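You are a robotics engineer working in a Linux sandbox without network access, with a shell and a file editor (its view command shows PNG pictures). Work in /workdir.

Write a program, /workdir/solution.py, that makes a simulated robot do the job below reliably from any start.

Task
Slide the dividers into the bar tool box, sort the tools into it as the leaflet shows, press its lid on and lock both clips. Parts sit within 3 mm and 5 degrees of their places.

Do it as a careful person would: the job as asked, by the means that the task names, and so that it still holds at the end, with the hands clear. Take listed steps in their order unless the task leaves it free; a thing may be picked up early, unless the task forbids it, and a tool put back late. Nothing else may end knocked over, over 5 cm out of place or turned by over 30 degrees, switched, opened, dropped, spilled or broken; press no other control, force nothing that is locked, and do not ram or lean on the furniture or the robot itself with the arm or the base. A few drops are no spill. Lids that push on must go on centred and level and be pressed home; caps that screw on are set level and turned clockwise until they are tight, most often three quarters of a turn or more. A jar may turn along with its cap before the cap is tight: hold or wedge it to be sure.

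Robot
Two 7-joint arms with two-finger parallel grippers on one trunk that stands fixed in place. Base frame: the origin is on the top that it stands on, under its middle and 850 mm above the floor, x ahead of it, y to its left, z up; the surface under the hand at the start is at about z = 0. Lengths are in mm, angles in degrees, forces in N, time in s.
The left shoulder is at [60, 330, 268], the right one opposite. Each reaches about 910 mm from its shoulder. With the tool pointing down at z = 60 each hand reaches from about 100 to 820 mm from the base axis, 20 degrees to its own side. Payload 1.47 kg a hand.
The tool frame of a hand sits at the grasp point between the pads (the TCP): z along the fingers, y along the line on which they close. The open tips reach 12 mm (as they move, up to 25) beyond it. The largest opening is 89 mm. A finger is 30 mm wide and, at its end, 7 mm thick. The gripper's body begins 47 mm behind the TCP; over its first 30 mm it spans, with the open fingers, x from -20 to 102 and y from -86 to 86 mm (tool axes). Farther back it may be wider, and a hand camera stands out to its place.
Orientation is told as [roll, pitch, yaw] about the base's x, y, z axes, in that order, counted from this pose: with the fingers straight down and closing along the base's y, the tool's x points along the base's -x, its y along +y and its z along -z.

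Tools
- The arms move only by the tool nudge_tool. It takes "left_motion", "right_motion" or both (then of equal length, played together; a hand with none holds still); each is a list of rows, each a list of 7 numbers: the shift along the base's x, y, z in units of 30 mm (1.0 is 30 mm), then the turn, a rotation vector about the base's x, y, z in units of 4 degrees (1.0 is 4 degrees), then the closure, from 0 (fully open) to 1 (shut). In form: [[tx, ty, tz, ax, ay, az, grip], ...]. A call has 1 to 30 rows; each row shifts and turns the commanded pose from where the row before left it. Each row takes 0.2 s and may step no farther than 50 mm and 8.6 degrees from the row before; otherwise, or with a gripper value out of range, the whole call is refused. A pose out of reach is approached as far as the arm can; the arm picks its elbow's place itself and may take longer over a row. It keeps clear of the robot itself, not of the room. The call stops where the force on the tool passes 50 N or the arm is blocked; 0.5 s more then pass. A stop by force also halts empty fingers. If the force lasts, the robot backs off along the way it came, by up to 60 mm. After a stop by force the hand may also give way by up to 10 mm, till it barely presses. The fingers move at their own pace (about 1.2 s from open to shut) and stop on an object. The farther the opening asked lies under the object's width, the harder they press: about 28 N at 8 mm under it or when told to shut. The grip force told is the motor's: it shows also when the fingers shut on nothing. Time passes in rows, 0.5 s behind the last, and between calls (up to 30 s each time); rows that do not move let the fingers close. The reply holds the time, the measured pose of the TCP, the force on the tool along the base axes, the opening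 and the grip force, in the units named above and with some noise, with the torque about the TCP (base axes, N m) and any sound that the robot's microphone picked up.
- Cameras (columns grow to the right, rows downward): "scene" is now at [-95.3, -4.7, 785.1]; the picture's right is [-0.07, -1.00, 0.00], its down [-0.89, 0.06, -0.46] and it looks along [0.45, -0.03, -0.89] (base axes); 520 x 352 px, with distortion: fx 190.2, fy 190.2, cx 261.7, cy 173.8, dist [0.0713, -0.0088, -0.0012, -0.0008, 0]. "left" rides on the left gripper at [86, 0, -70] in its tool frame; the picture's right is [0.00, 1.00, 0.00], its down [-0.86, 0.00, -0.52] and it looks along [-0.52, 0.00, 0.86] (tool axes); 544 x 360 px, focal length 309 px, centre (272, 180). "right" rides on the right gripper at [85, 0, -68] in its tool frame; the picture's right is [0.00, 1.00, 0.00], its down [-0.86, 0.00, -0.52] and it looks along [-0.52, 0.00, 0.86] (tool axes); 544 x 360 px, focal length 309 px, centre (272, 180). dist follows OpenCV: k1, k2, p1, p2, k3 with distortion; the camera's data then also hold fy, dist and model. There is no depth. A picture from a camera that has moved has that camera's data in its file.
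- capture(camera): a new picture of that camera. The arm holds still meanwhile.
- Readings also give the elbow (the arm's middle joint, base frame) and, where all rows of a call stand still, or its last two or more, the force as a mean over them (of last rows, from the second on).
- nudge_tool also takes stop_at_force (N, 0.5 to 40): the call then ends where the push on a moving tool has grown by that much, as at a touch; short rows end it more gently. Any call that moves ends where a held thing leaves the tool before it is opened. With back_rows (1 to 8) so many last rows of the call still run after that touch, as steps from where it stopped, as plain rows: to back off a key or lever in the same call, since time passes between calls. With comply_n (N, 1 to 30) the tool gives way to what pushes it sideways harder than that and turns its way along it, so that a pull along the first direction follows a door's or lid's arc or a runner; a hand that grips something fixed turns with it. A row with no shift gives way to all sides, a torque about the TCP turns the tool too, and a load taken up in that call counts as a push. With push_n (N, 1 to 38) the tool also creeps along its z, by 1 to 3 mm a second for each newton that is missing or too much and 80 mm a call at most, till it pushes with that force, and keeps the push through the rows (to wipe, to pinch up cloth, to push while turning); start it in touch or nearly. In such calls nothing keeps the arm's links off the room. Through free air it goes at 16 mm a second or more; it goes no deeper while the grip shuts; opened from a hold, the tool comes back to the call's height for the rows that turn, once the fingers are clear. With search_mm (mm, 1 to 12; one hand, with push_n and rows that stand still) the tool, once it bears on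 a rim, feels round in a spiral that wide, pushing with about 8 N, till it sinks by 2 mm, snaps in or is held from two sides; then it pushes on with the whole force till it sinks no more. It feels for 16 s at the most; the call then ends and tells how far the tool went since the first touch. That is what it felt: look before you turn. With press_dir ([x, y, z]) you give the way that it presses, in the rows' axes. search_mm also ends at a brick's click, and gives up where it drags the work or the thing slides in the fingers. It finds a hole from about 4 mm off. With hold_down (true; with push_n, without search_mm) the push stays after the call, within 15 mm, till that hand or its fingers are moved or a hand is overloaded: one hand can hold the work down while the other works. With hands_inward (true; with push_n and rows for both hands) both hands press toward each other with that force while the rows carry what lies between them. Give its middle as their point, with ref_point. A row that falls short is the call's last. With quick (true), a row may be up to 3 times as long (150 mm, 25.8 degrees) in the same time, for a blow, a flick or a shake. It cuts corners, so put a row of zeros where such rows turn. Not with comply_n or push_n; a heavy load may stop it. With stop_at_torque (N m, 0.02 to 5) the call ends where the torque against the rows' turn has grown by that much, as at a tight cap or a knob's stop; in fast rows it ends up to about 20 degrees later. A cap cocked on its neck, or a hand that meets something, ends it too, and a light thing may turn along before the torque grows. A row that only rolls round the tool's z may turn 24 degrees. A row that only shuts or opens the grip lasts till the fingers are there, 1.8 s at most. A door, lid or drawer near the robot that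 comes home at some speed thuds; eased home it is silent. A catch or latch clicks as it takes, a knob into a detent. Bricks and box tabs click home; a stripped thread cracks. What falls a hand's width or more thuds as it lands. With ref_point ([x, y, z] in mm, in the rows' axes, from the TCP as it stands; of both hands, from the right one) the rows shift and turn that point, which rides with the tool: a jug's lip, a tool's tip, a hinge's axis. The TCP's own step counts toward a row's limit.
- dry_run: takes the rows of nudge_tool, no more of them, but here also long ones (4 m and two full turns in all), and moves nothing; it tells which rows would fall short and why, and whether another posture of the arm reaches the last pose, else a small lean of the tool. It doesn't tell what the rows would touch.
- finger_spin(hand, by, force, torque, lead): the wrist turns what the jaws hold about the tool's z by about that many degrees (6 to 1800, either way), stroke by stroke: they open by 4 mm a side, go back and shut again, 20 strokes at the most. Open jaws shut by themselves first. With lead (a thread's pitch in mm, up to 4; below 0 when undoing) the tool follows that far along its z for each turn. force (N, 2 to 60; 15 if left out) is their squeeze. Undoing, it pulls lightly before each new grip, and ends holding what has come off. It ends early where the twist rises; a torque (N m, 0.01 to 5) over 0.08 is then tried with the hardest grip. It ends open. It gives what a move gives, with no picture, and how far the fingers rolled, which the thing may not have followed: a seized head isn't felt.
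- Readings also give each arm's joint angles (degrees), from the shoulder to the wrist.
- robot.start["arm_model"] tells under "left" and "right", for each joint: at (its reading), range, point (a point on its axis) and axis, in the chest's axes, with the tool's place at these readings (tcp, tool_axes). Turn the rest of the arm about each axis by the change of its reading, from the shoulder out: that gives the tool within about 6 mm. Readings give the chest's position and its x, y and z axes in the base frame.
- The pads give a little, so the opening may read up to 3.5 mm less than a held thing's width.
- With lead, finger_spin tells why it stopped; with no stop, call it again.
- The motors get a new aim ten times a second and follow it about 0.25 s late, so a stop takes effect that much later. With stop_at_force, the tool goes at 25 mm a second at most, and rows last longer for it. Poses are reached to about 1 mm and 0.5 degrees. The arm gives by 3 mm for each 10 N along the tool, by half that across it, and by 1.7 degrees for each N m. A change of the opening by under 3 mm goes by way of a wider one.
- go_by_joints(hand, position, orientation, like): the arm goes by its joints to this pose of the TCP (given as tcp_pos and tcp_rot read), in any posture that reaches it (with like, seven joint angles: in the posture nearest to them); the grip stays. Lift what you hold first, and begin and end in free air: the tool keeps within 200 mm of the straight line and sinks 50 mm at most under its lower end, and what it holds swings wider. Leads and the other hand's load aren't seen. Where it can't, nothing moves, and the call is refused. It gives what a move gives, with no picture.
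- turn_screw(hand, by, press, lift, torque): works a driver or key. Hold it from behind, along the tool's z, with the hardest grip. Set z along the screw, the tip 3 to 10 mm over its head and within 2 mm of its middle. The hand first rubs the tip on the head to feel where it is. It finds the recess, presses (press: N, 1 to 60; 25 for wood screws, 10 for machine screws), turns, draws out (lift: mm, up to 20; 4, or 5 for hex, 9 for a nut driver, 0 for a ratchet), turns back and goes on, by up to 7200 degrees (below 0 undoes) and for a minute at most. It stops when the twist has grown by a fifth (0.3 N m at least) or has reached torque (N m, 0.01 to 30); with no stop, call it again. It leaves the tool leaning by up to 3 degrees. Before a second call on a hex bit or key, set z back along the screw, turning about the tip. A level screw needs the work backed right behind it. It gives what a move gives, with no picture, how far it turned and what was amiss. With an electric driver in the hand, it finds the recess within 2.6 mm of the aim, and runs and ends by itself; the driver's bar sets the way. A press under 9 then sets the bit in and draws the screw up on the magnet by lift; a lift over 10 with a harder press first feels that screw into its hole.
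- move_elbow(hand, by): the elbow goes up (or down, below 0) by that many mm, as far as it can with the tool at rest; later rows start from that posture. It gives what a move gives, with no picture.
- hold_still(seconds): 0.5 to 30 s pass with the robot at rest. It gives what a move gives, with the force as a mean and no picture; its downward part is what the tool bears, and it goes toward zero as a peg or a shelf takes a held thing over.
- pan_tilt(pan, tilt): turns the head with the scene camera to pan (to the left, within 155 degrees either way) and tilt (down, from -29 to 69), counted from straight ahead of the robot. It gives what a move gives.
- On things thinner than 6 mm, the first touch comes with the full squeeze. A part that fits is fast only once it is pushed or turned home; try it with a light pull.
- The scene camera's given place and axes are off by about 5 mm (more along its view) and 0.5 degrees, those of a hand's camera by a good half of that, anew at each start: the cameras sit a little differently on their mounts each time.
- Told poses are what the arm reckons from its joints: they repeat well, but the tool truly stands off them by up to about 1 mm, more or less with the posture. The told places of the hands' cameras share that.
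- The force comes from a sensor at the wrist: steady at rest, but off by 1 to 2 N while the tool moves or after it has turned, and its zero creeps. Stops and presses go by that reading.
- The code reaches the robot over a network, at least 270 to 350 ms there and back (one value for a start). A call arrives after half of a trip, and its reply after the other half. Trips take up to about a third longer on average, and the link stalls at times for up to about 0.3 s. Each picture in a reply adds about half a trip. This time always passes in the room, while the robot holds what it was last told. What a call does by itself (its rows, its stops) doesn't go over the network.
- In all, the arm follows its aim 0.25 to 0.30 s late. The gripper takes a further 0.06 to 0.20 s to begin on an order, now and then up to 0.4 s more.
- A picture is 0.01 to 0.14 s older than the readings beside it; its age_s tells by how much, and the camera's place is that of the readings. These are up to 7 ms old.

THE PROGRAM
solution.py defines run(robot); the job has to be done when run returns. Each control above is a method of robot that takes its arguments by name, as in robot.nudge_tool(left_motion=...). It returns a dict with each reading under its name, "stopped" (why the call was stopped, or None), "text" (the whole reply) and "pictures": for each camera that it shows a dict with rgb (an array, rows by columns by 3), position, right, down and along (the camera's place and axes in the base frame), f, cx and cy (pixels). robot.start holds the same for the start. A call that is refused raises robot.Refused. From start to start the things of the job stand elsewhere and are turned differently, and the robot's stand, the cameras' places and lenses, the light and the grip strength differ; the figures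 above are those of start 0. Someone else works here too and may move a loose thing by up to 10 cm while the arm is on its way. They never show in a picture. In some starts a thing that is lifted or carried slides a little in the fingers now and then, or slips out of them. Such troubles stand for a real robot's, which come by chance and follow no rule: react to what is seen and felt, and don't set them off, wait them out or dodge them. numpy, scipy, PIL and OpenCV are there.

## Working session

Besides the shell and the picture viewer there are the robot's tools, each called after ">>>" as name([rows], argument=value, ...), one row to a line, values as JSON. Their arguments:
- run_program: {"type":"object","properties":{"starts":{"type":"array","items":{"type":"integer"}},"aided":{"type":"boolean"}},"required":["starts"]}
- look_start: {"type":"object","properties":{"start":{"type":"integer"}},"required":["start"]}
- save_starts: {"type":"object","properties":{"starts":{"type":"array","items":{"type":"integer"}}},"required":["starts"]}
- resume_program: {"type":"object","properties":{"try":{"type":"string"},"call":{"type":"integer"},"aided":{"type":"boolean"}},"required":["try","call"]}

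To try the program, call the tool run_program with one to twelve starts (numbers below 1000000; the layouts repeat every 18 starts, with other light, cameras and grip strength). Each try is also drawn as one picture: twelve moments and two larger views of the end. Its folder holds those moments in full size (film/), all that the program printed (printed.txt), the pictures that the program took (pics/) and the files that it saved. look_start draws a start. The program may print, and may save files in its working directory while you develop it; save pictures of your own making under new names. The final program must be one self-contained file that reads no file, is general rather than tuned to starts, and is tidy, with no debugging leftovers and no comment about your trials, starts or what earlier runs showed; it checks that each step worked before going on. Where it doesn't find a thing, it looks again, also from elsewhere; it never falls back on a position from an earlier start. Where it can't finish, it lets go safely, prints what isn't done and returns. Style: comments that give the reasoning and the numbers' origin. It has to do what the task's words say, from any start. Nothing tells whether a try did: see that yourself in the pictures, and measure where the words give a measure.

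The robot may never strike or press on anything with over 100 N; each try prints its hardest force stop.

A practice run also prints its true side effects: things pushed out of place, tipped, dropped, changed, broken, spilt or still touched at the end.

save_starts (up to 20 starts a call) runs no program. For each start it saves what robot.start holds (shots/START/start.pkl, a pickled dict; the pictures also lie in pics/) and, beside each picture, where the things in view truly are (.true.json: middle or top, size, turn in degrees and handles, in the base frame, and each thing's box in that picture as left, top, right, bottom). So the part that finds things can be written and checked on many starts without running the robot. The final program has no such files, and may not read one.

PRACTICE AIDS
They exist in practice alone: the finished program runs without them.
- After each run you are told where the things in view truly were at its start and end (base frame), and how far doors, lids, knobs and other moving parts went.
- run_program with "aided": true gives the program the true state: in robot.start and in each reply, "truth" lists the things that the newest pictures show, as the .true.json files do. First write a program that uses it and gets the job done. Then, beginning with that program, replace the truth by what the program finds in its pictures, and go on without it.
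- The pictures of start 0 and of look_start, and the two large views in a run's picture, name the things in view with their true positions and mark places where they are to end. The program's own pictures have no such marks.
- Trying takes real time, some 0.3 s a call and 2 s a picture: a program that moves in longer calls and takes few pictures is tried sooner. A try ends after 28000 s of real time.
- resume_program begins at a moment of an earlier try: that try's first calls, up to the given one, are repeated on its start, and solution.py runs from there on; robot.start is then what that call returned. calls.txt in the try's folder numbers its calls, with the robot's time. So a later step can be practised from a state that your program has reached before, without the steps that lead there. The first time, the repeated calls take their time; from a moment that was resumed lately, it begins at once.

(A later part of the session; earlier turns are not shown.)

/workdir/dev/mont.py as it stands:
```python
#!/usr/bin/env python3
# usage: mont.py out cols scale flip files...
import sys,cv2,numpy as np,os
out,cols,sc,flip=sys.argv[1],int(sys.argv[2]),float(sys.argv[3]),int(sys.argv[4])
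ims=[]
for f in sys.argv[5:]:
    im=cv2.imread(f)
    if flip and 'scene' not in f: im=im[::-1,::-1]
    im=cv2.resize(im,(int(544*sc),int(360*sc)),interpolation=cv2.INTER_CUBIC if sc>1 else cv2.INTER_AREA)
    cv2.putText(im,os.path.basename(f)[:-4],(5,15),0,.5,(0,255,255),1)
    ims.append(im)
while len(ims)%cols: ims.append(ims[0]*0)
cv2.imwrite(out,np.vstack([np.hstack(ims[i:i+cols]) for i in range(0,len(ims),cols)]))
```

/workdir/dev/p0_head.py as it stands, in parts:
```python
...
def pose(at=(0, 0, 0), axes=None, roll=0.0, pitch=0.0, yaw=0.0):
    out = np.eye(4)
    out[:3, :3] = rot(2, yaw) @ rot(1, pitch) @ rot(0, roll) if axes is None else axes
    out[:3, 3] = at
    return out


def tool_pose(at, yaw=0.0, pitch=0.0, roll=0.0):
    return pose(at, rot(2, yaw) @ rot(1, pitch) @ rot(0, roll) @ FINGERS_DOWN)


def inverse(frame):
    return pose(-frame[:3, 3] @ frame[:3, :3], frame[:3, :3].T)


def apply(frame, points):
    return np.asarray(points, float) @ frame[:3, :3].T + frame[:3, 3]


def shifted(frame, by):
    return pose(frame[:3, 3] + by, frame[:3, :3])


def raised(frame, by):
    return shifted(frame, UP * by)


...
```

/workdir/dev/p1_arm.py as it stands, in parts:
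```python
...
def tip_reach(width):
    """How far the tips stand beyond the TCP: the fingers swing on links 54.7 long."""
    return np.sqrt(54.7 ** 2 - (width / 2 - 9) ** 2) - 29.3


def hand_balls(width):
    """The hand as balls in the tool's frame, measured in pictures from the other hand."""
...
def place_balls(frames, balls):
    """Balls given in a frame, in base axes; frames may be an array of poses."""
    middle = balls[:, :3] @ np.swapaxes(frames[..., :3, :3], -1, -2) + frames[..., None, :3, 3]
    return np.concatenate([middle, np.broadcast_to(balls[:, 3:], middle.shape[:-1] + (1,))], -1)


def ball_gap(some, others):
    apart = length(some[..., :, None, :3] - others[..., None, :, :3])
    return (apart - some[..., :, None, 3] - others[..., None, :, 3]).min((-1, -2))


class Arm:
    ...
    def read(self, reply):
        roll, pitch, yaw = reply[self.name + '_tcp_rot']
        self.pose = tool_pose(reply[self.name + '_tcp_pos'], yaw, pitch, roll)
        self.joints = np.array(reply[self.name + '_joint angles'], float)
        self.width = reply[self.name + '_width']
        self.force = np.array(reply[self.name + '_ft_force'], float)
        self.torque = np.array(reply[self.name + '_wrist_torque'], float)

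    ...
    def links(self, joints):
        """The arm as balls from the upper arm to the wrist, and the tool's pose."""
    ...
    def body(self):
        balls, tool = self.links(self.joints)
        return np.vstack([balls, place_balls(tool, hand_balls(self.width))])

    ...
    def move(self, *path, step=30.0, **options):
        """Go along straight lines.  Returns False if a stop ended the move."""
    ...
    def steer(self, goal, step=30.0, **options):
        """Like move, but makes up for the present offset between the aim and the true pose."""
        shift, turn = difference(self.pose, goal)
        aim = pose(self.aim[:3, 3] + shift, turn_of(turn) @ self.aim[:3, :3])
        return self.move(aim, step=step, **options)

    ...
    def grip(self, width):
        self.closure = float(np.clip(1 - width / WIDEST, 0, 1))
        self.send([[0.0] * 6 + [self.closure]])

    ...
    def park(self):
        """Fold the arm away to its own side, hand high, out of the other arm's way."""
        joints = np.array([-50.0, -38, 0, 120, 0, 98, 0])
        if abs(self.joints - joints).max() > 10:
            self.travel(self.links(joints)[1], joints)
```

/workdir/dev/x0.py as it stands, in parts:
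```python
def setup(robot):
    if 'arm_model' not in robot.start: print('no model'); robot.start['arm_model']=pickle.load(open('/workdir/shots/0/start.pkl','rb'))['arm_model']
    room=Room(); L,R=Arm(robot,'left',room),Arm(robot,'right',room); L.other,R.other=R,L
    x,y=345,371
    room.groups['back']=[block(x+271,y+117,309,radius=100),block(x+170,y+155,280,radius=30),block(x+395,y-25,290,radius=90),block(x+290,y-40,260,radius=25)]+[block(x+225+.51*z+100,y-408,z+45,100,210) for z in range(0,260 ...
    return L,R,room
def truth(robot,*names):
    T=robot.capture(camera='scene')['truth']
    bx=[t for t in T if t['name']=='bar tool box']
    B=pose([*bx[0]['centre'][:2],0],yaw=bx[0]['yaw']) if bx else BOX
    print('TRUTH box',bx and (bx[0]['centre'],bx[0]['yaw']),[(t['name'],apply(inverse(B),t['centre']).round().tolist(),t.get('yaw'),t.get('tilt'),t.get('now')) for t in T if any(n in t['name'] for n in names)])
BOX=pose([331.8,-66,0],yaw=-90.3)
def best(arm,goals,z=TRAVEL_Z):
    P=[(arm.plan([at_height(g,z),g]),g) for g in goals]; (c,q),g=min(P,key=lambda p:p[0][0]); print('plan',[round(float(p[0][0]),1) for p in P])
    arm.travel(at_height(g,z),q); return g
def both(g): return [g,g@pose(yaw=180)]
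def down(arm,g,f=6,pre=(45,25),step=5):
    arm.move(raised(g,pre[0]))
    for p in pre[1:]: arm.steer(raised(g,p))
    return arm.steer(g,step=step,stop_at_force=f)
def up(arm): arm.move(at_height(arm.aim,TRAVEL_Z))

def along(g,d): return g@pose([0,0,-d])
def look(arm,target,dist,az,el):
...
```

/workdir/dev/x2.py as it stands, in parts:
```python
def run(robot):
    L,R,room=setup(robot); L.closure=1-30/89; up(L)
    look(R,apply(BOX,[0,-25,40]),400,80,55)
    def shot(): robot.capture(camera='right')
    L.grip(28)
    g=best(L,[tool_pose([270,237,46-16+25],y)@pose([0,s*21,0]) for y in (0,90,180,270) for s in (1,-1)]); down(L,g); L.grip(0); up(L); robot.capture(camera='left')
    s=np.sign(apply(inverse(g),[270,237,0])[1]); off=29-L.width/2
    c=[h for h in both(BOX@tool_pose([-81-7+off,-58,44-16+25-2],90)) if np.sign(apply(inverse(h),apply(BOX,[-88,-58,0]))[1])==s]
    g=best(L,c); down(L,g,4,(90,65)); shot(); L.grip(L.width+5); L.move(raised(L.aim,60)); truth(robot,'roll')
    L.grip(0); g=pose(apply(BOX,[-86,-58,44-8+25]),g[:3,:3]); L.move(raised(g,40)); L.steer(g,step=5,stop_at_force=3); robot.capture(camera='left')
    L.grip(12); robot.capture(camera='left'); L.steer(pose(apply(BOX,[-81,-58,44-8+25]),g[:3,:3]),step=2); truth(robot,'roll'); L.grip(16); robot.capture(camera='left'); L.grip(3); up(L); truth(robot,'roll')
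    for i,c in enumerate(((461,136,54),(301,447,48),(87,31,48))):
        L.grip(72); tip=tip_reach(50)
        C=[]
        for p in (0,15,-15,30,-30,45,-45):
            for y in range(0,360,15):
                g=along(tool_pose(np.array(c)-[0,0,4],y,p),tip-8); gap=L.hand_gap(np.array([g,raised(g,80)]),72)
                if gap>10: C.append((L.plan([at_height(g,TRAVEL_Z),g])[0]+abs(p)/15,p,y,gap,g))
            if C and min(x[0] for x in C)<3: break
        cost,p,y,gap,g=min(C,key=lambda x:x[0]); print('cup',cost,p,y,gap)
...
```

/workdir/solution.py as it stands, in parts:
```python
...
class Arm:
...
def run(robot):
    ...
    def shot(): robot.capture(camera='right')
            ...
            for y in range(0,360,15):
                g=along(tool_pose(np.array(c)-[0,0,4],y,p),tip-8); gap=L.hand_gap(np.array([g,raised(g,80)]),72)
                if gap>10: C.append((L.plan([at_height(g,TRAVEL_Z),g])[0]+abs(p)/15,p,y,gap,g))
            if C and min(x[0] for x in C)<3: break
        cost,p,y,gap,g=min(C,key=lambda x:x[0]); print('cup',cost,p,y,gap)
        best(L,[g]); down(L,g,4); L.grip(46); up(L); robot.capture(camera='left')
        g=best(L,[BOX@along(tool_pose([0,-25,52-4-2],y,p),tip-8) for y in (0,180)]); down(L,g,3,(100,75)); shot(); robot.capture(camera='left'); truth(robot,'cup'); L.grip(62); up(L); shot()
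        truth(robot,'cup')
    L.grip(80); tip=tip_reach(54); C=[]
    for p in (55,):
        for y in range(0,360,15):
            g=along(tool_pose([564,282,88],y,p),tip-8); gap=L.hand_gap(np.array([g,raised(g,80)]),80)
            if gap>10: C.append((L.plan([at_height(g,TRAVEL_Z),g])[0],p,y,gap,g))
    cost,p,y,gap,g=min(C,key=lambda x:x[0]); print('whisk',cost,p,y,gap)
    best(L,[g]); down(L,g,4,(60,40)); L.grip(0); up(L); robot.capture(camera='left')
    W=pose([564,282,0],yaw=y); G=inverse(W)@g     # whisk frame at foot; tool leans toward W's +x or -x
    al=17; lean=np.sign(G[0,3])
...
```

```bash
cd /workdir/runs/009_start0; cut -c1-230 log.txt | grep -E "model|TRUTH|plan|stop_at|d=\[0.0,0.0,0.0\]|hold" ; tail -3 calls.txt; python3 ../../dev/mont.py /tmp/m.png 3 1 1 $(ls pics/*{left,right}.png | grep -v 000_)
```

```text
   #3 nudge l  d=[0.0,0.0,0.0] t=162.8 [340.9,14.9,240.4] [0.3,0.1,90.0] F[-0.2,0.0,0.0] T[0.01,-0.03,0.0] w=28.1/0.0
plan [5.7, 4.2, 7.1, 3.6, 4.2, 5.6, 4.0, 7.9]
   #7 nudge l {'stop_at_force': 6} d=[0.0,-0.2,-25.1] t=170.3 [291.6,237.1,54.1] [0.1,0.0,90.2] F[-0.2,0.0,0.0] T[-0.02,-0.03,0.01] w=28.1/0.0
   #8 nudge l  d=[0.0,0.0,0.0] t=172.0 [291.9,236.9,55.3] [0.0,-0.2,90.2] F[0.5,-0.1,1.5] T[-0.03,-0.04,0.01] w=16.7/27.9
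plan [0.3]
   #14 nudge l {'stop_at_force': 4} d=[-0.5,-0.1,-65.3] t=184.7 [274.5,1.4,53.8] [-0.3,0.0,-0.1] F[0.0,0.2,0.5] T[0.0,-0.02,0.0] w=16.7/28.0 stopped in row 14 (left hand): the force on the tool changed by as much as was asked; the
   #16 nudge l  d=[0.0,0.0,0.0] t=186.5 [274.5,1.4,53.7] [-0.3,0.0,-0.1] F[0.1,0.0,0.2] T[0.0,0.01,0.0] w=22.0/0.0
TRUTH box ([332.0, -66.0, 43.0], -90.0) [('sticker roll', [-88.0, -58.0, 24.0], -180.0, 0, None)]
   #19 nudge l  d=[0.0,0.0,0.0] t=190.1 [274.0,1.8,113.6] [-0.3,0.0,-0.1] F[0.1,0.0,-0.1] T[-0.02,0.02,0.0] w=0.0/21.9
   #21 nudge l {'stop_at_force': 3} d=[-0.1,-0.2,-40.5] t=193.9 [274.3,20.6,60.4] [0.2,0.1,-0.4] F[0.1,0.0,0.1] T[0.0,0.03,-0.01] w=0.0/21.8
   #23 nudge l  d=[0.0,0.0,0.0] t=196.0 [274.3,20.6,60.8] [0.2,0.1,-0.4] F[-0.1,0.1,0.6] T[0.0,0.02,-0.01] w=11.0/0.0
TRUTH box ([332.0, -66.0, 43.0], -90.0) [('sticker roll', [-81.0, -59.0, 24.0], -179.0, 0, None)]
   #27 nudge l  d=[0.0,0.0,0.0] t=200.0 [273.9,15.4,60.9] [-0.3,0.2,-0.3] F[-0.4,0.1,0.9] T[-0.04,-0.03,0.01] w=16.0/0.0
   #29 nudge l  d=[0.0,0.0,0.0] t=202.0 [273.8,15.7,60.8] [-0.3,0.2,-0.3] F[-0.3,0.2,0.0] T[-0.02,-0.04,0.0] w=4.2/0.1
TRUTH box ([332.0, -66.0, 43.0], -90.0) [('sticker roll', [-81.0, -59.0, 24.0], -179.0, 0, None)]
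   #32 nudge l  d=[0.0,0.0,0.0] t=206.7 [273.9,15.3,239.9] [-0.1,0.0,-0.4] F[-0.2,0.3,-0.1] T[-0.05,-0.01,-0.02] w=71.8/0.0
    if gap>10: C.append((L.plan([at_height(g,TRAVEL_Z),g])[0]+abs(p)/15,p,y,gap,g))
118 204.1 s nudge_tool
119 204.4 s capture
120 206.7 s nudge_tool
```

View /tmp/m.png

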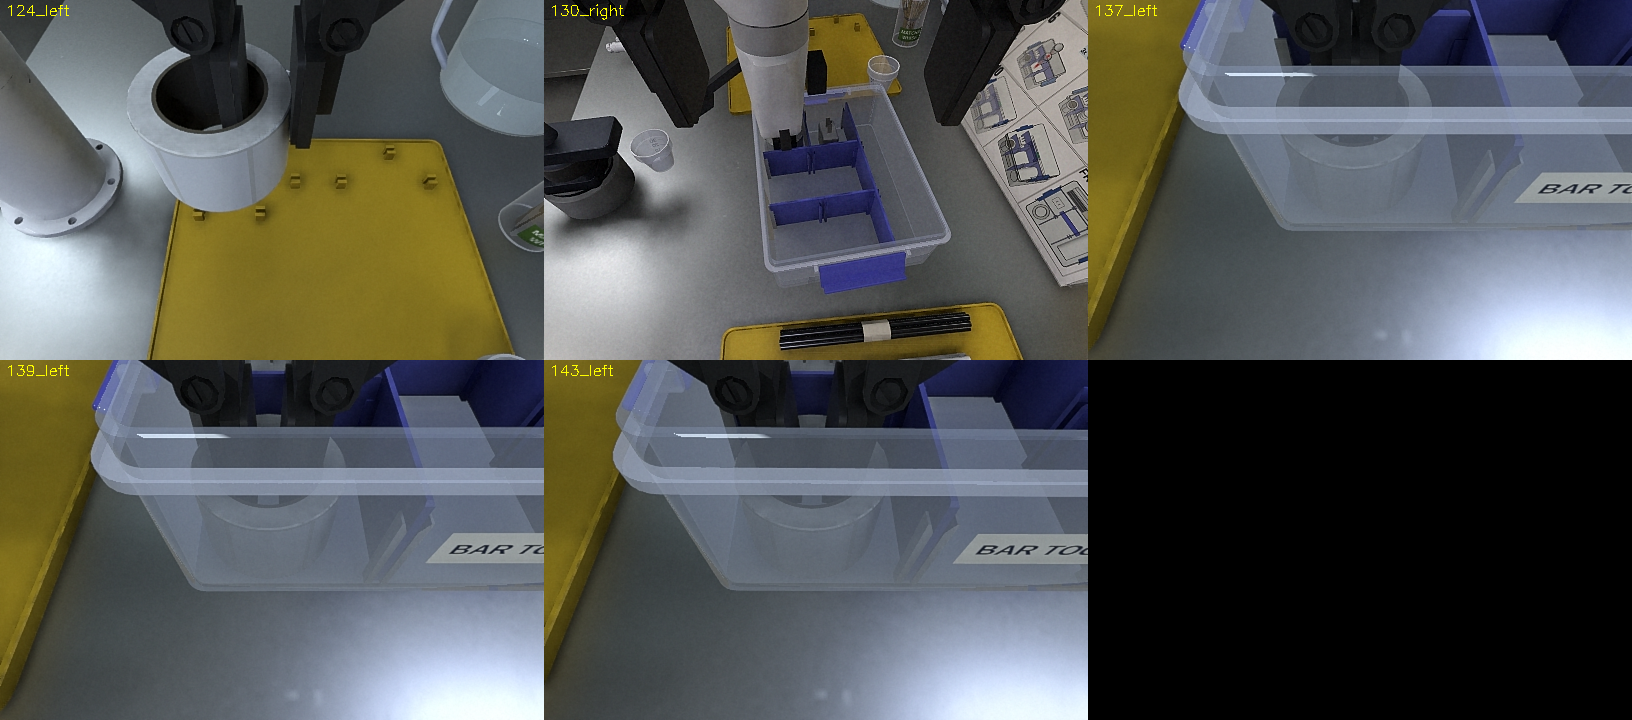

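```bash
cd /workdir/dev; python3 - <<'E'
s=open('x2.py').read()
a=s.index("    L.grip(28)"); b=s.index("    for i,c in")
s=s[:a]+s[b:]
s=s.replace("L.closure=1-30/89; up(L)","L.closure=1").replace("    look(R,apply(BOX,[0,-25,40]),400,80,55)\n","").replace("]),72)","]),72).min()").replace("]),80)","]),80).min()")
open('x3.py','w').write(s)
E
cat p0_head.py p1_arm.py x0.py x3.py dbg.py > ../solution.py
```

```text
(no output)
```

>>> resume_program(try="runs/009_start0", call=118, aided=true)

```text
start 0: the program ran to its end; ended at 289 s after 55 calls; force stops 0; side effects: tb cup0 is still touched; picture: runs/010_start0/film.png
truly, at the start (base frame, mm): bar tool box middle [333.0, -66.0, 43.0], turned -90.0 degrees; long divider middle [345.0, 371.0, 34.0], turned 0.0 degrees; cross divider middle [420.0, 331.0, 34.0], turned 0.0 degrees; cross divider middle [270.0, 331.0, 34.0], turned 0.0 degrees; short divider middle [250.0, 291.0, 34.0], turned 0.0 degrees; sticker roll middle [270.0, 237.0, 26.0], turned -90.0 degrees; spare charger middle [511.0, 55.0, 29.0], turned 47.0 degrees; cased whisk middle [564.0, 282.0, 53.0], turned -8.0 degrees; straw bundle middle [336.0, -253.0, 15.0], turned -5.0 degrees; straw bundle middle [319.0, -290.0, 15.0], turned -5.0 degrees; small measuring cup middle [87.0, 31.0, 24.0], turned -180.0 degrees; small measuring cup middle [301.0, 447.0, 24.0], turned 71.0 degrees; small measuring cup middle [461.0, 136.0, 30.0], turned -79.0 degrees; tool box lid middle [314.0, -410.0, 24.0], turned -5.0 degrees; right lid clip middle [333.0, -204.0, 58.0], turned to 149.5 degrees (shut 0.0, open 150.0); tool box leaflet middle [666.0, -37.0, 133.0], turned -91.0 degrees
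truly, at the end (base frame, mm): bar tool box middle [332.0, -66.0, 43.0], turned -90.0 degrees; long divider middle [374.0, -67.0, 32.0], turned -90.0 degrees; cross divider middle [308.0, -107.0, 32.0], turned 0.0 degrees; cross divider middle [307.0, -26.0, 32.0], turned 0.0 degrees; short divider middle [307.0, 15.0, 32.0], turned -91.0 degrees; sticker roll middle [273.0, 15.0, 24.0], turned -179.0 degrees; spare charger middle [340.0, 13.0, 33.0], turned -90.0 degrees; cased whisk middle [564.0, 282.0, 53.0], turned -8.0 degrees; straw bundle middle [336.0, -253.0, 15.0], turned -5.0 degrees; straw bundle middle [319.0, -290.0, 15.0], turned -5.0 degrees; small measuring cup middle [330.0, 53.0, 412.0], turned 116.0 degrees; small measuring cup middle [306.0, -65.0, 42.0], turned 26.0 degrees; small measuring cup middle [307.0, -65.0, 28.0], turned -140.0 degrees; tool box lid middle [314.0, -410.0, 24.0], turned -5.0 degrees; right lid clip middle [331.0, -205.0, 58.0], turned to 149.8 degrees (shut 0.0, open 150.0); right tool tray middle [317.0, -374.0, 5.0], turned -95.0 degrees
truly, parts that move: right lid clip turns from 0 (shut) to 150 (open) degrees: 149.5 at the start, 149.5 to 149.8 on the way, 149.8 at the end; left lid clip turns from 0 (shut) to 150 (open) degrees: 149.7 at the start, 149.7 to 149.8 on the way, 149.8 at the end; middle bench drawer slides from 0 (shut) to 340 (open) mm: 0 at the start, 0 to 0 on the way, 0 at the end
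CRASH tion.py", line 462, in best
    arm.travel(at_height(g,z),q); return g
    ~~~~~~~~~~^^^^^^^^^^^^^^^^^^
  File "solution.py", line 379, in travel
    raise NoWay(f'the {self.name} arm finds no clear way to {goal[:3, 3].round()}')
<run_path>.NoWay: the left arm finds no clear way to [307. -70. 240.]
```

```bash
cd /workdir/runs/010_start0; cut -c1-330 log.txt | grep -E "^cup|REFU|go_by|TRUTH|plan|stop_at|d=\[0.0,0.0,0.0\]|hold" | sed 's/the force on the tool changed.*//' ; tail -3 calls.txt; python3 ../../dev/mont.py /tmp/m.png 4 .75 1 $(ls pics/*{left,right}.png | grep -v 000_)
```

```text
   #1 nudge l  d=[0.0,0.0,0.0] t=206.2 [273.8,15.2,240.1] [-0.1,0.0,-0.4] F[-0.3,0.3,-0.1] T[-0.04,-0.03,-0.01] w=71.8/0.1
cup 0.0018348179095634958 0 150 51.91529522682072
plan [0.0]
   #2 go_by l  t=209.6 [460.8,135.9,239.7] [0.2,-0.1,150.0] F[-0.6,0.4,-0.3] T[-0.06,-0.04,0.08] w=71.8/0.0 q[30,-5,-5,120,0,65,-4]
   #5 nudge l {'stop_at_force': 4} d=[-0.3,0.3,-24.4] t=214.5 [460.1,136.6,65.0] [0.2,0.0,150.4] F[0.0,0.0,0.0] T[-0.01,0.0,-0.01] w=71.8/0.1
   #6 nudge l  d=[0.0,0.0,0.0] t=216.7 [460.3,136.9,65.3] [0.2,0.1,150.4] F[0.0,0.0,0.2] T[-0.01,0.0,-0.01] w=50.9/12.7
plan [0.4, 0.1]
   #9 go_by l  t=221.3 [306.4,-66.9,240.1] [-0.1,0.1,89.9] F[0.0,-0.3,0.0] T[0.04,0.0,-0.02] w=50.9/13.0 q[44,-1,14,116,0,65,-32]
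   #12 nudge l {'stop_at_force': 3} d=[-0.2,0.2,-76.2] t=228.2 [307.2,-66.0,62.8] [-0.1,0.0,89.9] F[-0.2,0.2,0.7] T[-0.01,-0.03,0.0] w=50.9/12.8 stopped in row 16 (left hand): 
TRUTH box ([332.0, -66.0, 43.0], -90.0) [('small measuring cup', [-97.0, -245.0, 24.0], -180.0, 0, None), ('small measuring cup', [-513.0, -31.0, 24.0], 71.0, 0, None), ('small measuring cup', [2.0, -26.0, 28.0], -140.0, 0, None)]
   #16 nudge l  d=[0.0,0.0,0.0] t=231.4 [307.2,-66.1,62.8] [-0.1,0.0,89.9] F[0.0,0.0,-0.2] T[-0.01,-0.02,0.0] w=61.9/0.1
TRUTH box ([332.0, -66.0, 43.0], -90.0) [('small measuring cup', [-97.0, -245.0, 24.0], -180.0, 0, None), ('small measuring cup', [-513.0, -31.0, 24.0], 71.0, 0, None), ('small measuring cup', [2.0, -26.0, 28.0], -140.0, 0, None)]
   #20 nudge l  d=[0.0,0.0,0.0] t=236.2 [306.6,-66.1,239.9] [-0.1,0.0,89.9] F[0.1,0.2,-0.3] T[-0.03,0.01,0.0] w=71.8/0.1
cup 2.5404592991250476 0 135 46.735702110278496
plan [2.5]
   #21 go_by l  t=238.5 [300.8,447.0,239.5] [-0.2,0.2,135.1] F[0.1,0.1,-0.4] T[0.0,0.01,0.02] w=71.8/0.0 q[24,-56,-38,149,-30,82,-39]
   #24 nudge l {'stop_at_force': 4} d=[0.0,-0.1,-25.1] t=243.6 [301.2,446.7,58.5] [-0.1,-0.1,135.0] F[-0.3,0.1,0.2] T[-0.01,-0.04,0.0] w=71.8/0.0
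   #25 nudge l  d=[0.0,0.0,0.0] t=245.8 [301.1,446.4,59.2] [0.1,0.1,135.0] F[-0.1,0.1,0.1] T[0.0,-0.03,0.0] w=51.7/15.2
plan [0.4, 0.1]
   #28 go_by l  t=251.6 [306.8,-65.1,239.7] [0.1,0.0,89.8] F[-0.1,0.0,-0.2] T[-0.01,-0.02,-0.02] w=51.7/14.8 q[66,-1,-8,116,0,65,-32]
   #31 nudge l {'stop_at_force': 3} d=[0.1,1.0,-74.3] t=258.6 [306.7,-66.1,77.6] [-0.3,0.0,89.7] F[0.2,-0.1,0.7] T[0.0,0.02,0.01] w=51.7/15.5 stopped in row 14 (left hand): 
TRUTH box ([332.0, -66.0, 43.0], -90.0) [('small measuring cup', [-97.0, -245.0, 24.0], -180.0, 0, None), ('small measuring cup', [-1.0, -26.0, 42.0], 26.0, 0, None), ('small measuring cup', [-1.0, -25.0, 28.0], -140.0, 0, None)]
   #35 nudge l  d=[0.0,0.0,0.0] t=261.8 [306.8,-66.1,77.5] [-0.3,0.0,89.5] F[0.1,0.0,0.0] T[0.01,0.02,0.0] w=61.6/0.1
TRUTH box ([332.0, -66.0, 43.0], -90.0) [('small measuring cup', [-97.0, -245.0, 24.0], -180.0, 0, None), ('small measuring cup', [-1.0, -26.0, 42.0], 26.0, 0, None), ('small measuring cup', [-1.0, -25.0, 28.0], -140.0, 0, None)]
   #39 nudge l  d=[0.0,0.0,0.0] t=266.6 [306.8,-65.5,239.8] [-0.3,0.0,89.5] F[-0.1,0.1,0.1] T[0.0,-0.01,0.01] w=71.4/0.1
cup 1.6551361891973537 -15 195 19.580209152927253
plan [0.7]
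   #40 go_by l  t=269.9 [90.7,32.5,239.3] [-0.2,-15.1,-164.9] F[-0.1,0.0,0.0] T[0.03,0.0,0.03] w=71.4/0.1 q[65,-35,7,147,20,71,78]
   #43 nudge l {'stop_at_force': 4} d=[0.4,-0.6,-25.3] t=275.0 [90.6,31.6,58.5] [0.0,-14.9,-165.0] F[-0.2,-0.1,0.1] T[0.03,-0.03,0.0] w=71.4/0.0
   #44 nudge l  d=[0.0,0.0,0.0] t=277.3 [90.7,31.7,58.8] [-0.1,-15.4,-165.0] F[-0.2,0.0,0.4] T[0.02,-0.02,0.0] w=51.7/14.9
plan [0.3, 0.0]
   REFUSED go_by_joints it found no way there; nothing moved {'hand': 'left', 'position': [306.7800048226193, -69.75331268705688, 240.0], 'orientation': [0.0, -14.999999999999996, 89.69999999999999], 'like': [57.31003715873112, 10.261718376119854, 4.9795688106829985, 100.85502956042936, -7.933577585703169, 82.32097521598394, -26
   #47 go_by l  t=282.8 [186.5,-26.6,300.1] [0.6,-9.2,141.4] F[-0.1,-0.1,0.1] T[0.0,-0.02,0.0] w=51.7/16.0 q[56,-13,10,118,7,84,26]
   REFUSED go_by_joints it found no way there; nothing moved {'hand': 'left', 'position': [306.7800048226193, -69.75331268705688, 240.0], 'orientation': [0.0, -14.999999999999996, 89.69999999999999], 'like': [57.31003715873112, 10.261718376119854, 4.9795688106829985, 100.85502956042936, -7.933577585703169, 82.32097521598394, -26
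   REFUSED go_by_joints it found no way there; nothing moved {'hand': 'left', 'position': [306.7800048226193, -69.75331268705688, 240.0], 'orientation': [0.0, -14.999999999999996, 89.69999999999999], 'like': [57.31003715873112, 10.261718376119854, 4.9795688106829985, 100.85502956042936, -7.933577585703169, 82.32097521598394, -26
   #48 go_by l  t=285.4 [296.7,164.8,387.0] [-0.1,0.2,170.9] F[-0.2,-0.2,-0.1] T[0.02,-0.03,0.0] w=51.7/15.1 q[34,-35,1,122,0,93,25]
   REFUSED go_by_joints it found no way there; nothing moved {'hand': 'left', 'position': [306.7800048226193, -69.75331268705688, 240.0], 'orientation': [0.0, -14.999999999999996, 89.69999999999999], 'like': [57.31003715873112, 10.261718376119854, 4.9795688106829985, 100.85502956042936, -7.933577585703169, 82.32097521598394, -26
   REFUSED go_by_joints it found no way there; nothing moved {'hand': 'left', 'position': [306.7800048226193, -69.75331268705688, 240.0], 'orientation': [0.0, -14.999999999999996, 89.69999999999999], 'like': [57.31003715873112, 10.261718376119854, 4.9795688106829985, 100.85502956042936, -7.933577585703169, 82.32097521598394, -26
   #49 go_by l  t=288.7 [327.3,52.6,447.1] [-4.5,-6.6,131.4] F[0.1,-0.1,-0.2] T[0.02,0.0,-0.01] w=51.7/15.3 q[42,-8,6,88,-4,106,-2]
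   REFUSED go_by_joints it found no way there; nothing moved {'hand': 'left', 'position': [306.7800048226193, -69.75331268705688, 240.0], 'orientation': [0.0, -14.999999999999996, 89.69999999999999], 'like': [57.31003715873112, 10.261718376119854, 4.9795688106829985, 100.85502956042936, -7.933577585703169, 82.32097521598394, -26
165 282.8 s go_by_joints
166 285.4 s go_by_joints
167 288.7 s go_by_joints
```

View /tmp/m.png

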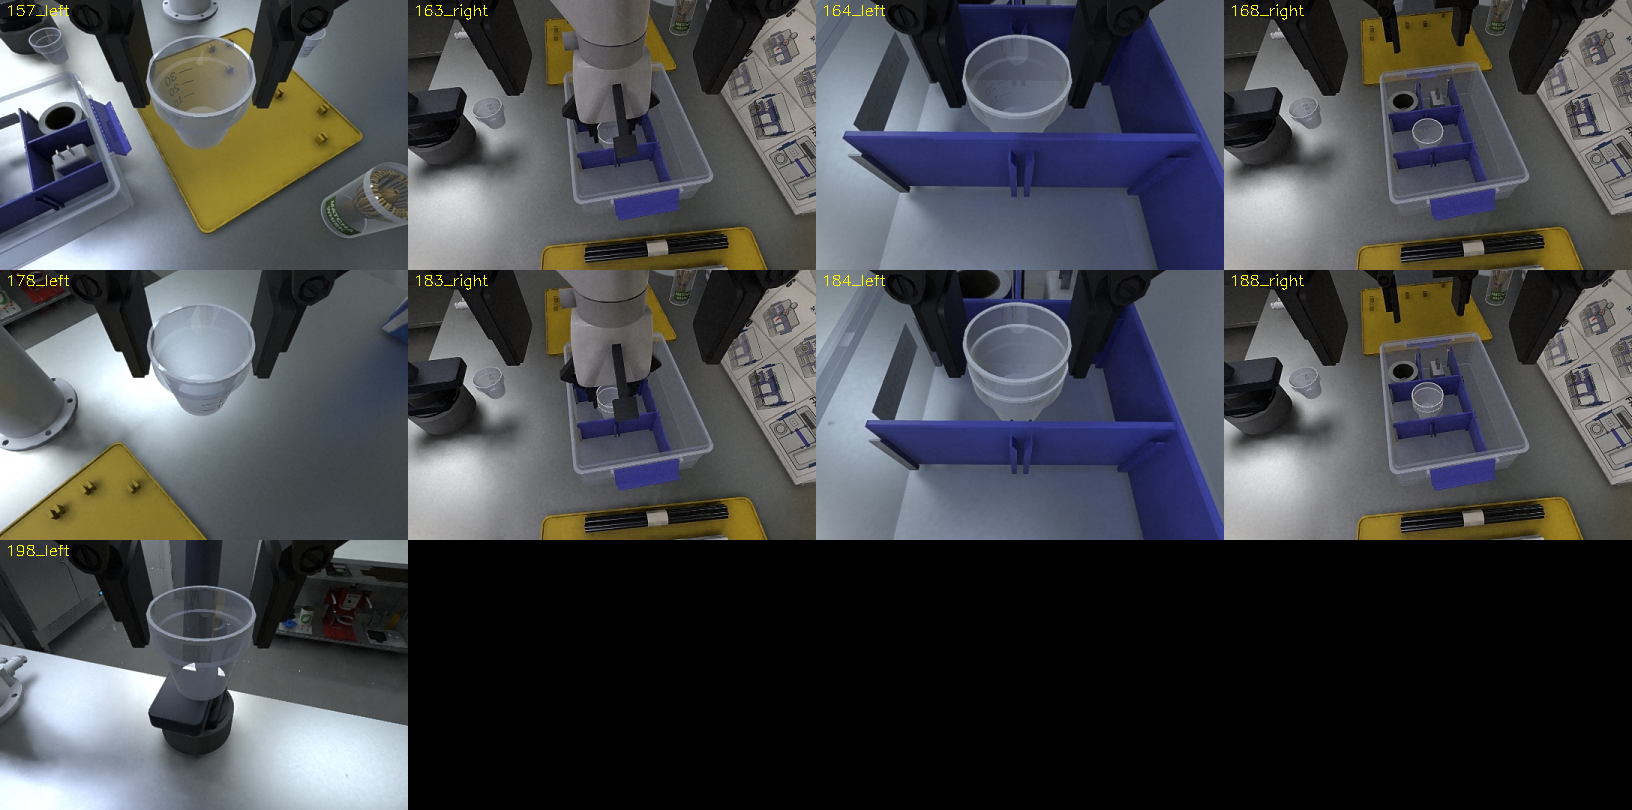

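```bash
cd /workdir/dev; python3 - <<'E'
s=open('x3.py').read()
a=s.index("    for i,c in"); b=s.index("    L.grip(80)")
s=s[:a]+'''    L.closure=1-46/89; tip=tip_reach(50); p=-15
    b,t=L.links(np.array([57.3,10.26,4.98,100.85,-7.93,82.3,-26])); print('gap',ball_gap(np.vstack([b,place_balls(t,hand_balls(50))]),R.body()))
    look(R,apply(BOX,[30,-25,40]),430,85,40)
    g=best(L,[BOX@along(tool_pose([0,-25,52-4-2+28],y,p),tip-8) for y in (0,180)]); down(L,g,3,(100,55)); shot(); robot.capture(camera='left'); truth(robot,'cup'); L.grip(62); up(L); shot()
    truth(robot,'cup')
'''+s[b:]
open('x4.py','w').write(s)
E
cat p0_head.py p1_arm.py x0.py x4.py dbg.py > ../solution.py
```

```text
(no output)
```

>>> resume_program(try="runs/010_start0", call=166, aided=true)

```text
start 0: the program ran to its end; ended at 343 s after 38 calls; force stops 0; side effects: none; picture: runs/011_start0/film.png
truly, at the start (base frame, mm): bar tool box middle [333.0, -66.0, 43.0], turned -90.0 degrees; long divider middle [345.0, 371.0, 34.0], turned 0.0 degrees; cross divider middle [420.0, 331.0, 34.0], turned 0.0 degrees; cross divider middle [270.0, 331.0, 34.0], turned 0.0 degrees; short divider middle [250.0, 291.0, 34.0], turned 0.0 degrees; sticker roll middle [270.0, 237.0, 26.0], turned -90.0 degrees; spare charger middle [511.0, 55.0, 29.0], turned 47.0 degrees; cased whisk middle [564.0, 282.0, 53.0], turned -8.0 degrees; straw bundle middle [336.0, -253.0, 15.0], turned -5.0 degrees; straw bundle middle [319.0, -290.0, 15.0], turned -5.0 degrees; small measuring cup middle [87.0, 31.0, 24.0], turned -180.0 degrees; small measuring cup middle [301.0, 447.0, 24.0], turned 71.0 degrees; small measuring cup middle [461.0, 136.0, 30.0], turned -79.0 degrees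; tool box lid middle [314.0, -410.0, 24.0], turned -5.0 degrees; right lid clip middle [333.0, -204.0, 58.0], turned to 149.5 degrees (shut 0.0, open 150.0); tool box leaflet middle [666.0, -37.0, 133.0], turned -91.0 degrees
truly, at the end (base frame, mm): bar tool box middle [329.0, -72.0, 43.0], turned -91.0 degrees; long divider middle [371.0, -71.0, 32.0], turned -91.0 degrees; cross divider middle [304.0, -111.0, 32.0], turned -1.0 degrees; cross divider middle [305.0, -30.0, 32.0], turned -1.0 degrees; short divider middle [306.0, 10.0, 32.0], turned -92.0 degrees; sticker roll middle [272.0, 11.0, 24.0], turned 180.0 degrees; spare charger middle [339.0, 8.0, 33.0], turned -91.0 degrees; cased whisk middle [302.0, -161.0, 31.0], turned 87.0 degrees; straw bundle middle [336.0, -253.0, 15.0], turned -5.0 degrees; straw bundle middle [319.0, -290.0, 15.0], turned -5.0 degrees; small measuring cup middle [303.0, -71.0, 56.0], turned 74.0 degrees; small measuring cup middle [303.0, -70.0, 42.0], turned 25.0 degrees; small measuring cup middle [304.0, -70.0, 28.0], turned -141.0 degrees; tool box lid middle [314.0, -410.0, 24.0], turned -5.0 degrees; right lid clip middle [326.0, -210.0, 58.0], turned to 149.9 degrees (shut 0.0, open 150.0); left lid clip middle [332.0, 67.0, 58.0], turned to 149.9 degrees (shut 0.0, open 150.0)
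truly, parts that move: right lid clip turns from 0 (shut) to 150 (open) degrees: 149.5 at the start, 149.5 to 149.9 on the way, 149.9 at the end; left lid clip turns from 0 (shut) to 150 (open) degrees: 149.7 at the start, 149.7 to 149.9 on the way, 149.9 at the end; middle bench drawer slides from 0 (shut) to 340 (open) mm: 0 at the start, 0 to 0 on the way, 0 at the end
```

```bash
cd /workdir/runs/011_start0; cut -c1-300 log.txt | grep -v captu | sed 's/the force on the tool changed.*//' | grep -E "gap|whisk|#2[0-9]|#3[0-9]|\[ |stop_at"; tail -1 calls.txt; python3 ../../dev/mont.py /tmp/m.png 4 .75 1 $(ls pics/*{left,right}.png | grep -v 000_)
```

```text
gap -6.377546392883822
   #5 nudge l {'stop_at_force': 3} d=[0.6,1.0,-55.8] t=296.4 [306.9,-69.0,90.8] [0.1,-15.2,89.5] F[0.3,0.3,0.8] T[0.0,0.0,0.01] w=51.7/15.6 stopped in row 12 (left hand): 
whisk 0.19209022409795223 55 180 37.55515964174528
   #17 nudge l {'stop_at_force': 4} d=[0.2,-0.5,-38.9] t=312.4 [552.4,281.6,96.4] [0.1,55.2,179.8] F[-0.1,0.0,0.0] T[0.0,-0.01,-0.01] w=79.4/0.0
   #21 go_by l  t=320.5 [553.5,282.2,299.5] [0.2,55.1,-179.9] F[0.0,0.1,-0.4] T[0.0,0.01,-0.02] w=53.2/27.4 q[-12,-20,24,153,26,-9,-12]
   #22 go_by l  t=323.9 [335.2,-146.3,239.5] [0.0,-18.2,180.0] F[-0.2,0.0,-0.4] T[0.02,-0.02,-0.02] w=53.2/26.3 q[48,24,7,83,12,84,52]
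 [ 1.  -0.  -0.3  3.2]
 [ 0.   0.   0.   1. ]]
   #23 nudge l  d=[0.0,0.0,-62.8] t=325.4 [335.3,-147.0,177.5] [0.1,-18.1,179.9] F[-0.2,-0.1,-0.1] T[0.02,-0.03,-0.01] w=53.2/26.6
   #24 nudge l  d=[-0.7,-0.0,-35.3] t=326.9 [334.0,-146.8,141.7] [0.1,-18.0,179.4] F[-0.6,0.2,-0.5] T[-0.02,-0.05,-0.01] w=53.2/26.8
   #25 nudge l {'stop_at_force': 3} d=[0.6,-0.2,-74.5] t=330.8 [334.4,-146.5,74.0] [-0.3,-18.0,179.8] F[0.2,0.2,0.9] T[0.06,-0.02,0.0] w=53.2/26.9 stopped in row 15 (left hand): 
TRUTH box ([329.0, -67.0, 43.0], -91.0) [('cased whisk', [81.0, -33.0, 49.0], -28.0, 73, None)]
   #29 nudge l  d=[0.0,0.0,0.0] t=333.9 [334.5,-146.4,73.4] [-0.2,-18.0,179.8] F[0.3,1.1,-1.3] T[-0.02,0.01,-0.02] w=59.3/0.0
TRUTH box ([329.0, -70.0, 43.0], -91.0) [('cased whisk', [85.0, -26.0, 31.0], 87.0, 90, None)]
   #31 nudge l  d=[0.0,0.0,166.0] t=336.5 [333.7,-146.1,240.1] [-0.2,-17.9,179.8] F[0.2,0.1,-0.3] T[0.0,0.06,0.0] w=60.0/0.1
TRUTH box ([329.0, -72.0, 43.0], -91.0) [('cased whisk', [89.0, -25.0, 31.0], 87.0, 90, None)]
   #35 hold_ l {'seconds': 3} t=342.0 [333.8,-146.3,239.7] [-0.3,-18.0,179.8] F[0.2,0.0,-0.2] T[0.01,0.04,0.0] w=60.0/0.1
TRUTH box ([329.0, -72.0, 43.0], -91.0) [('cased whisk', [89.0, -25.0, 31.0], 87.0, 90, None)]
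202 342.4 s capture
```

View /tmp/m.png

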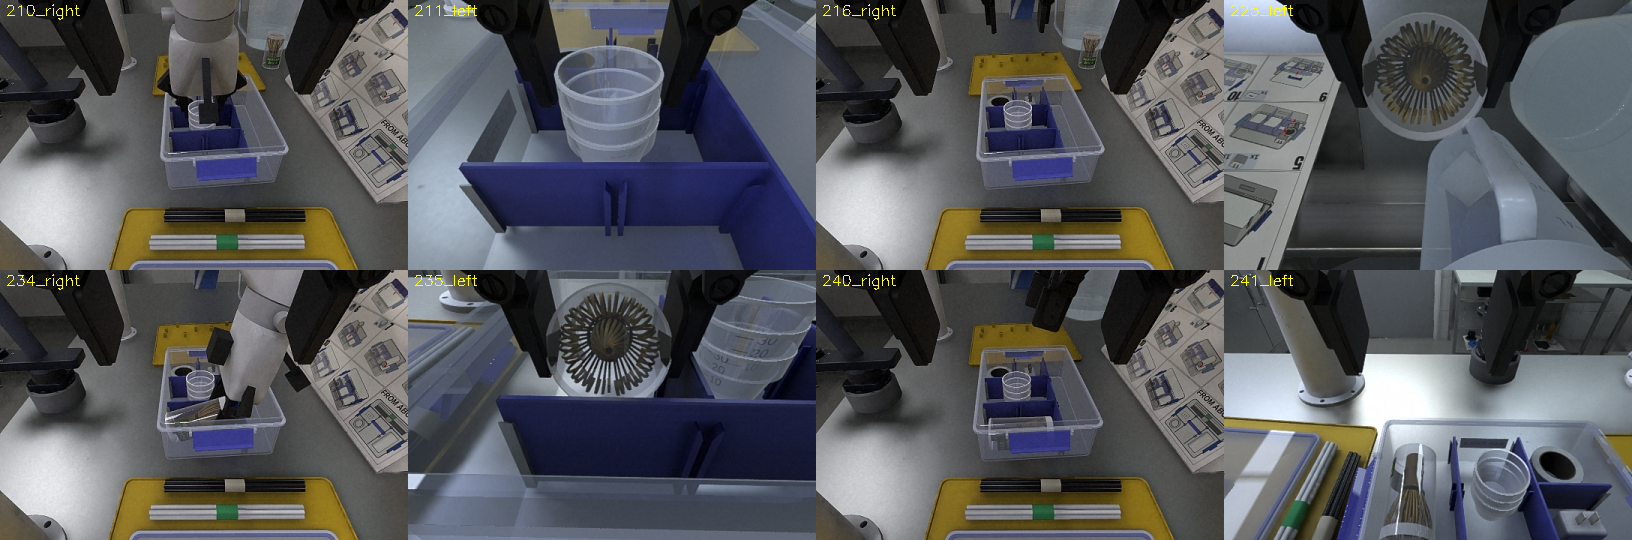

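```bash
cd /workdir/dev; cat > x5.py <<'E'
def run(robot):
    L,R,room=setup(robot); R.park(); L.grip(0)
    def bx():
        for cam in ('left','scene'):
            T=[t for t in robot.capture(camera=cam)['truth'] if t['name']=='bar tool box']
            if T: return T[0]['centre'],T[0]['yaw']
    best(L,[tool_pose([333,-66,100],180)])
    for w,z,t in ((0,80,7),(0,70,13),(0,52,13),(0,44,17),(0,38,20),(0,30,28),(0,22,36),(54,70,13),(54,54,13),(54,48,13),(54,42,17)):
        L.grip(w); tip=tip_reach(L.width); out=[]
        L.move(tool_pose([333,-66,z+tip],180))
        for s in (1,-1):
            L.steer(tool_pose([333,-66+s*(100-t-w/2),z+tip],180)); L.move(shifted(L.aim,[0,s*30,0]),step=5); c,y=bx(); out.append(s*(L.pose[1,3]-c[1])+L.width/2)
        print('PROBE u: w',L.width,'tip z',L.pose[2,3]-tip,'pad plane at',np.round(out,1),y)
    L.grip(0); L.move(tool_pose([333,-66,100],180))
    for z,p in ((80,0),(50,0),(50,25),(25,35)):
        out=[]
        for s in (1,-1):
            f=lambda d: tool_pose([333+s*d,-66,z],180,s*p)@pose([-s*15,0,-24.7])
            L.move(f(15)); L.steer(f(70)); L.move(shifted(L.aim,[s*30,0,0]),step=5); c,y=bx(); out.append(s*(apply(L.pose,[s*15,0,24.7])[0]-c[0]))
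        print('PROBE v: corner z',z,p,np.round(out,1),y)
E
cat p0_head.py p1_arm.py x0.py x5.py dbg.py > ../solution.py
```

```text
(no output)
```

>>> run_program(starts=[0], aided=true)

```text
start 0: the program ran to its end; ended at 199 s after 125 calls; force stops 0; side effects: none; picture: runs/012_start0/film.png
truly, at the start (base frame, mm): bar tool box middle [333.0, -66.0, 43.0], turned -90.0 degrees; long divider middle [345.0, 371.0, 34.0], turned 0.0 degrees; cross divider middle [420.0, 331.0, 34.0], turned 0.0 degrees; cross divider middle [270.0, 331.0, 34.0], turned 0.0 degrees; short divider middle [250.0, 291.0, 34.0], turned 0.0 degrees; sticker roll middle [270.0, 237.0, 26.0], turned -90.0 degrees; spare charger middle [511.0, 55.0, 29.0], turned 47.0 degrees; cased whisk middle [564.0, 282.0, 53.0], turned -8.0 degrees; straw bundle middle [336.0, -253.0, 15.0], turned -5.0 degrees; straw bundle middle [319.0, -290.0, 15.0], turned -5.0 degrees; small measuring cup middle [87.0, 31.0, 24.0], turned -180.0 degrees; small measuring cup middle [301.0, 447.0, 24.0], turned 71.0 degrees; small measuring cup middle [461.0, 136.0, 30.0], turned -79.0 degrees; tool box lid middle [314.0, -410.0, 24.0], turned -5.0 degrees; right lid clip middle [333.0, -204.0, 58.0], turned to 149.5 degrees (shut 0.0, open 150.0); tool box leaflet middle [666.0, -37.0, 133.0], turned -91.0 degrees
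truly, at the end (base frame, mm): bar tool box middle [270.0, -76.0, 43.0], turned -90.0 degrees; long divider middle [345.0, 371.0, 34.0], turned 0.0 degrees; cross divider middle [420.0, 331.0, 34.0], turned 0.0 degrees; cross divider middle [270.0, 331.0, 34.0], turned 0.0 degrees; short divider middle [250.0, 291.0, 34.0], turned 0.0 degrees; sticker roll middle [270.0, 237.0, 26.0], turned -90.0 degrees; spare charger middle [511.0, 55.0, 29.0], turned 47.0 degrees; cased whisk middle [564.0, 282.0, 53.0], turned -8.0 degrees; straw bundle middle [336.0, -253.0, 15.0], turned -5.0 degrees; straw bundle middle [319.0, -290.0, 15.0], turned -5.0 degrees; small measuring cup middle [87.0, 31.0, 24.0], turned -180.0 degrees; small measuring cup middle [301.0, 447.0, 24.0], turned 71.0 degrees; small measuring cup middle [461.0, 136.0, 30.0], turned -79.0 degrees; tool box lid middle [314.0, -410.0, 24.0], turned -5.0 degrees; left lid clip middle [269.0, 63.0, 58.0], turned to 150.0 degrees (shut 0.0, open 150.0); right lid clip middle [272.0, -214.0, 58.0], turned to 150.0 degrees (shut 0.0, open 150.0)
truly, parts that move: right lid clip turns from 0 (shut) to 150 (open) degrees: 149.5 at the start, 149.5 to 150 on the way, 150 at the end; left lid clip turns from 0 (shut) to 150 (open) degrees: 149.5 at the start, 149.5 to 150 on the way, 150 at the end
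```

```bash
cd /workdir/runs/012_start0; grep PROBE log.txt
```

```text
PROBE u: w 0.0 tip z 79.64548211687922 pad plane at [114.3 112.7] -90.0
PROBE u: w 0.0 tip z 70.34548211687923 pad plane at [107.4 106.1] -90.0
PROBE u: w 0.0 tip z 52.74548211687923 pad plane at [106.9 106.6] -90.0
PROBE u: w 0.0 tip z 44.345482116879225 pad plane at [106.4 105. ] -90.0
PROBE u: w 0.0 tip z 37.845482116879225 pad plane at [101.   98.9] -90.0
PROBE u: w 0.0 tip z 29.445482116879223 pad plane at [93.6 86.6] -90.0
PROBE u: w 0.0 tip z 22.24548211687922 pad plane at [68.4 67.2] -90.0
PROBE u: w 54.3 tip z 69.69895834384737 pad plane at [106.2 105.8] -90.0
PROBE u: w 54.3 tip z 53.698958343847366 pad plane at [106.4 105. ] -90.0
PROBE u: w 54.3 tip z 47.49895834384736 pad plane at [106.4 105.8] -90.0
PROBE u: w 54.3 tip z 42.49895834384736 pad plane at [104.4 103. ] -90.0
PROBE v: corner z 80 0 [90.7 88.8] -90.0
PROBE v: corner z 50 0 [91.  89.4] -90.0
PROBE v: corner z 50 25 [91.5 66.3] -90.0
PROBE v: corner z 25 35 [91.8 37.4] -90.0
```

```bash
cd /workdir/dev
cat > x6.py <<'E'
def run(robot):
    global BOX
    BOX=pose([329,-72,0],yaw=-91.2)
    L,R,room=setup(robot); L.closure=1-60/89
    def shot(): robot.capture(camera='left')
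    L.grip(44); tip=tip_reach(44)
    g=best(L,both(BOX@tool_pose([81,-25,44+tip],90))); down(L,g,5,(60,25),3); truth(robot,'whisk'); shot(); L.move(raised(L.aim,40)); truth(robot,'whisk'); up(L)
    look(L,apply(BOX,[0,0,40]),260,0,90); shot()
    look(L,apply(BOX,[-30,65,40]),450,-90,45)
    for src,v,al in (((319,-290),63,15.2),((336,-253),58.7,19.7)):
        R.grip(28); tip=tip_reach(20)
        S=pose([*src,6],yaw=-5); 
        g=best(R,[S@tool_pose([75,0,2+tip],180)]); down(R,g,5); R.grip(0); up(R); robot.capture(camera='right'); G=inverse(S)@g
        g=best(R,[BOX@pose([0,v,4],yaw=y)@pose([-100,0,-2],pitch=-al)@pose([100,0,0])@G for y in (0,180)]); down(R,g,2,(100,70)); shot(); robot.capture(camera='right'); truth(robot,'straw')
        R.grip(R.width+4); R.move(raised(R.aim,60)); shot(); truth(robot,'straw')
        if v>60:
            R.grip(36); tip=tip_reach(36); up(R)
            g=best(R,both(BOX@tool_pose([0,59.5,19+tip],90)))
            for k in range(2):
                down(R,g,3,(70,20) if k==0 else (10,),3); R.move(raised(R.aim,-1),step=2); R.move(shifted(R.aim,BOX[:3,1]*10),step=2); shot(); truth(robot,'straw'); R.move(raised(R.aim,10))
        up(R)
    look(R,apply(BOX,[0,30,40]),260,0,90); robot.capture(camera='right')
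E
cat p0_head.py p1_arm.py x0.py x6.py dbg.py > ../solution.py
```

```text
(no output)
```

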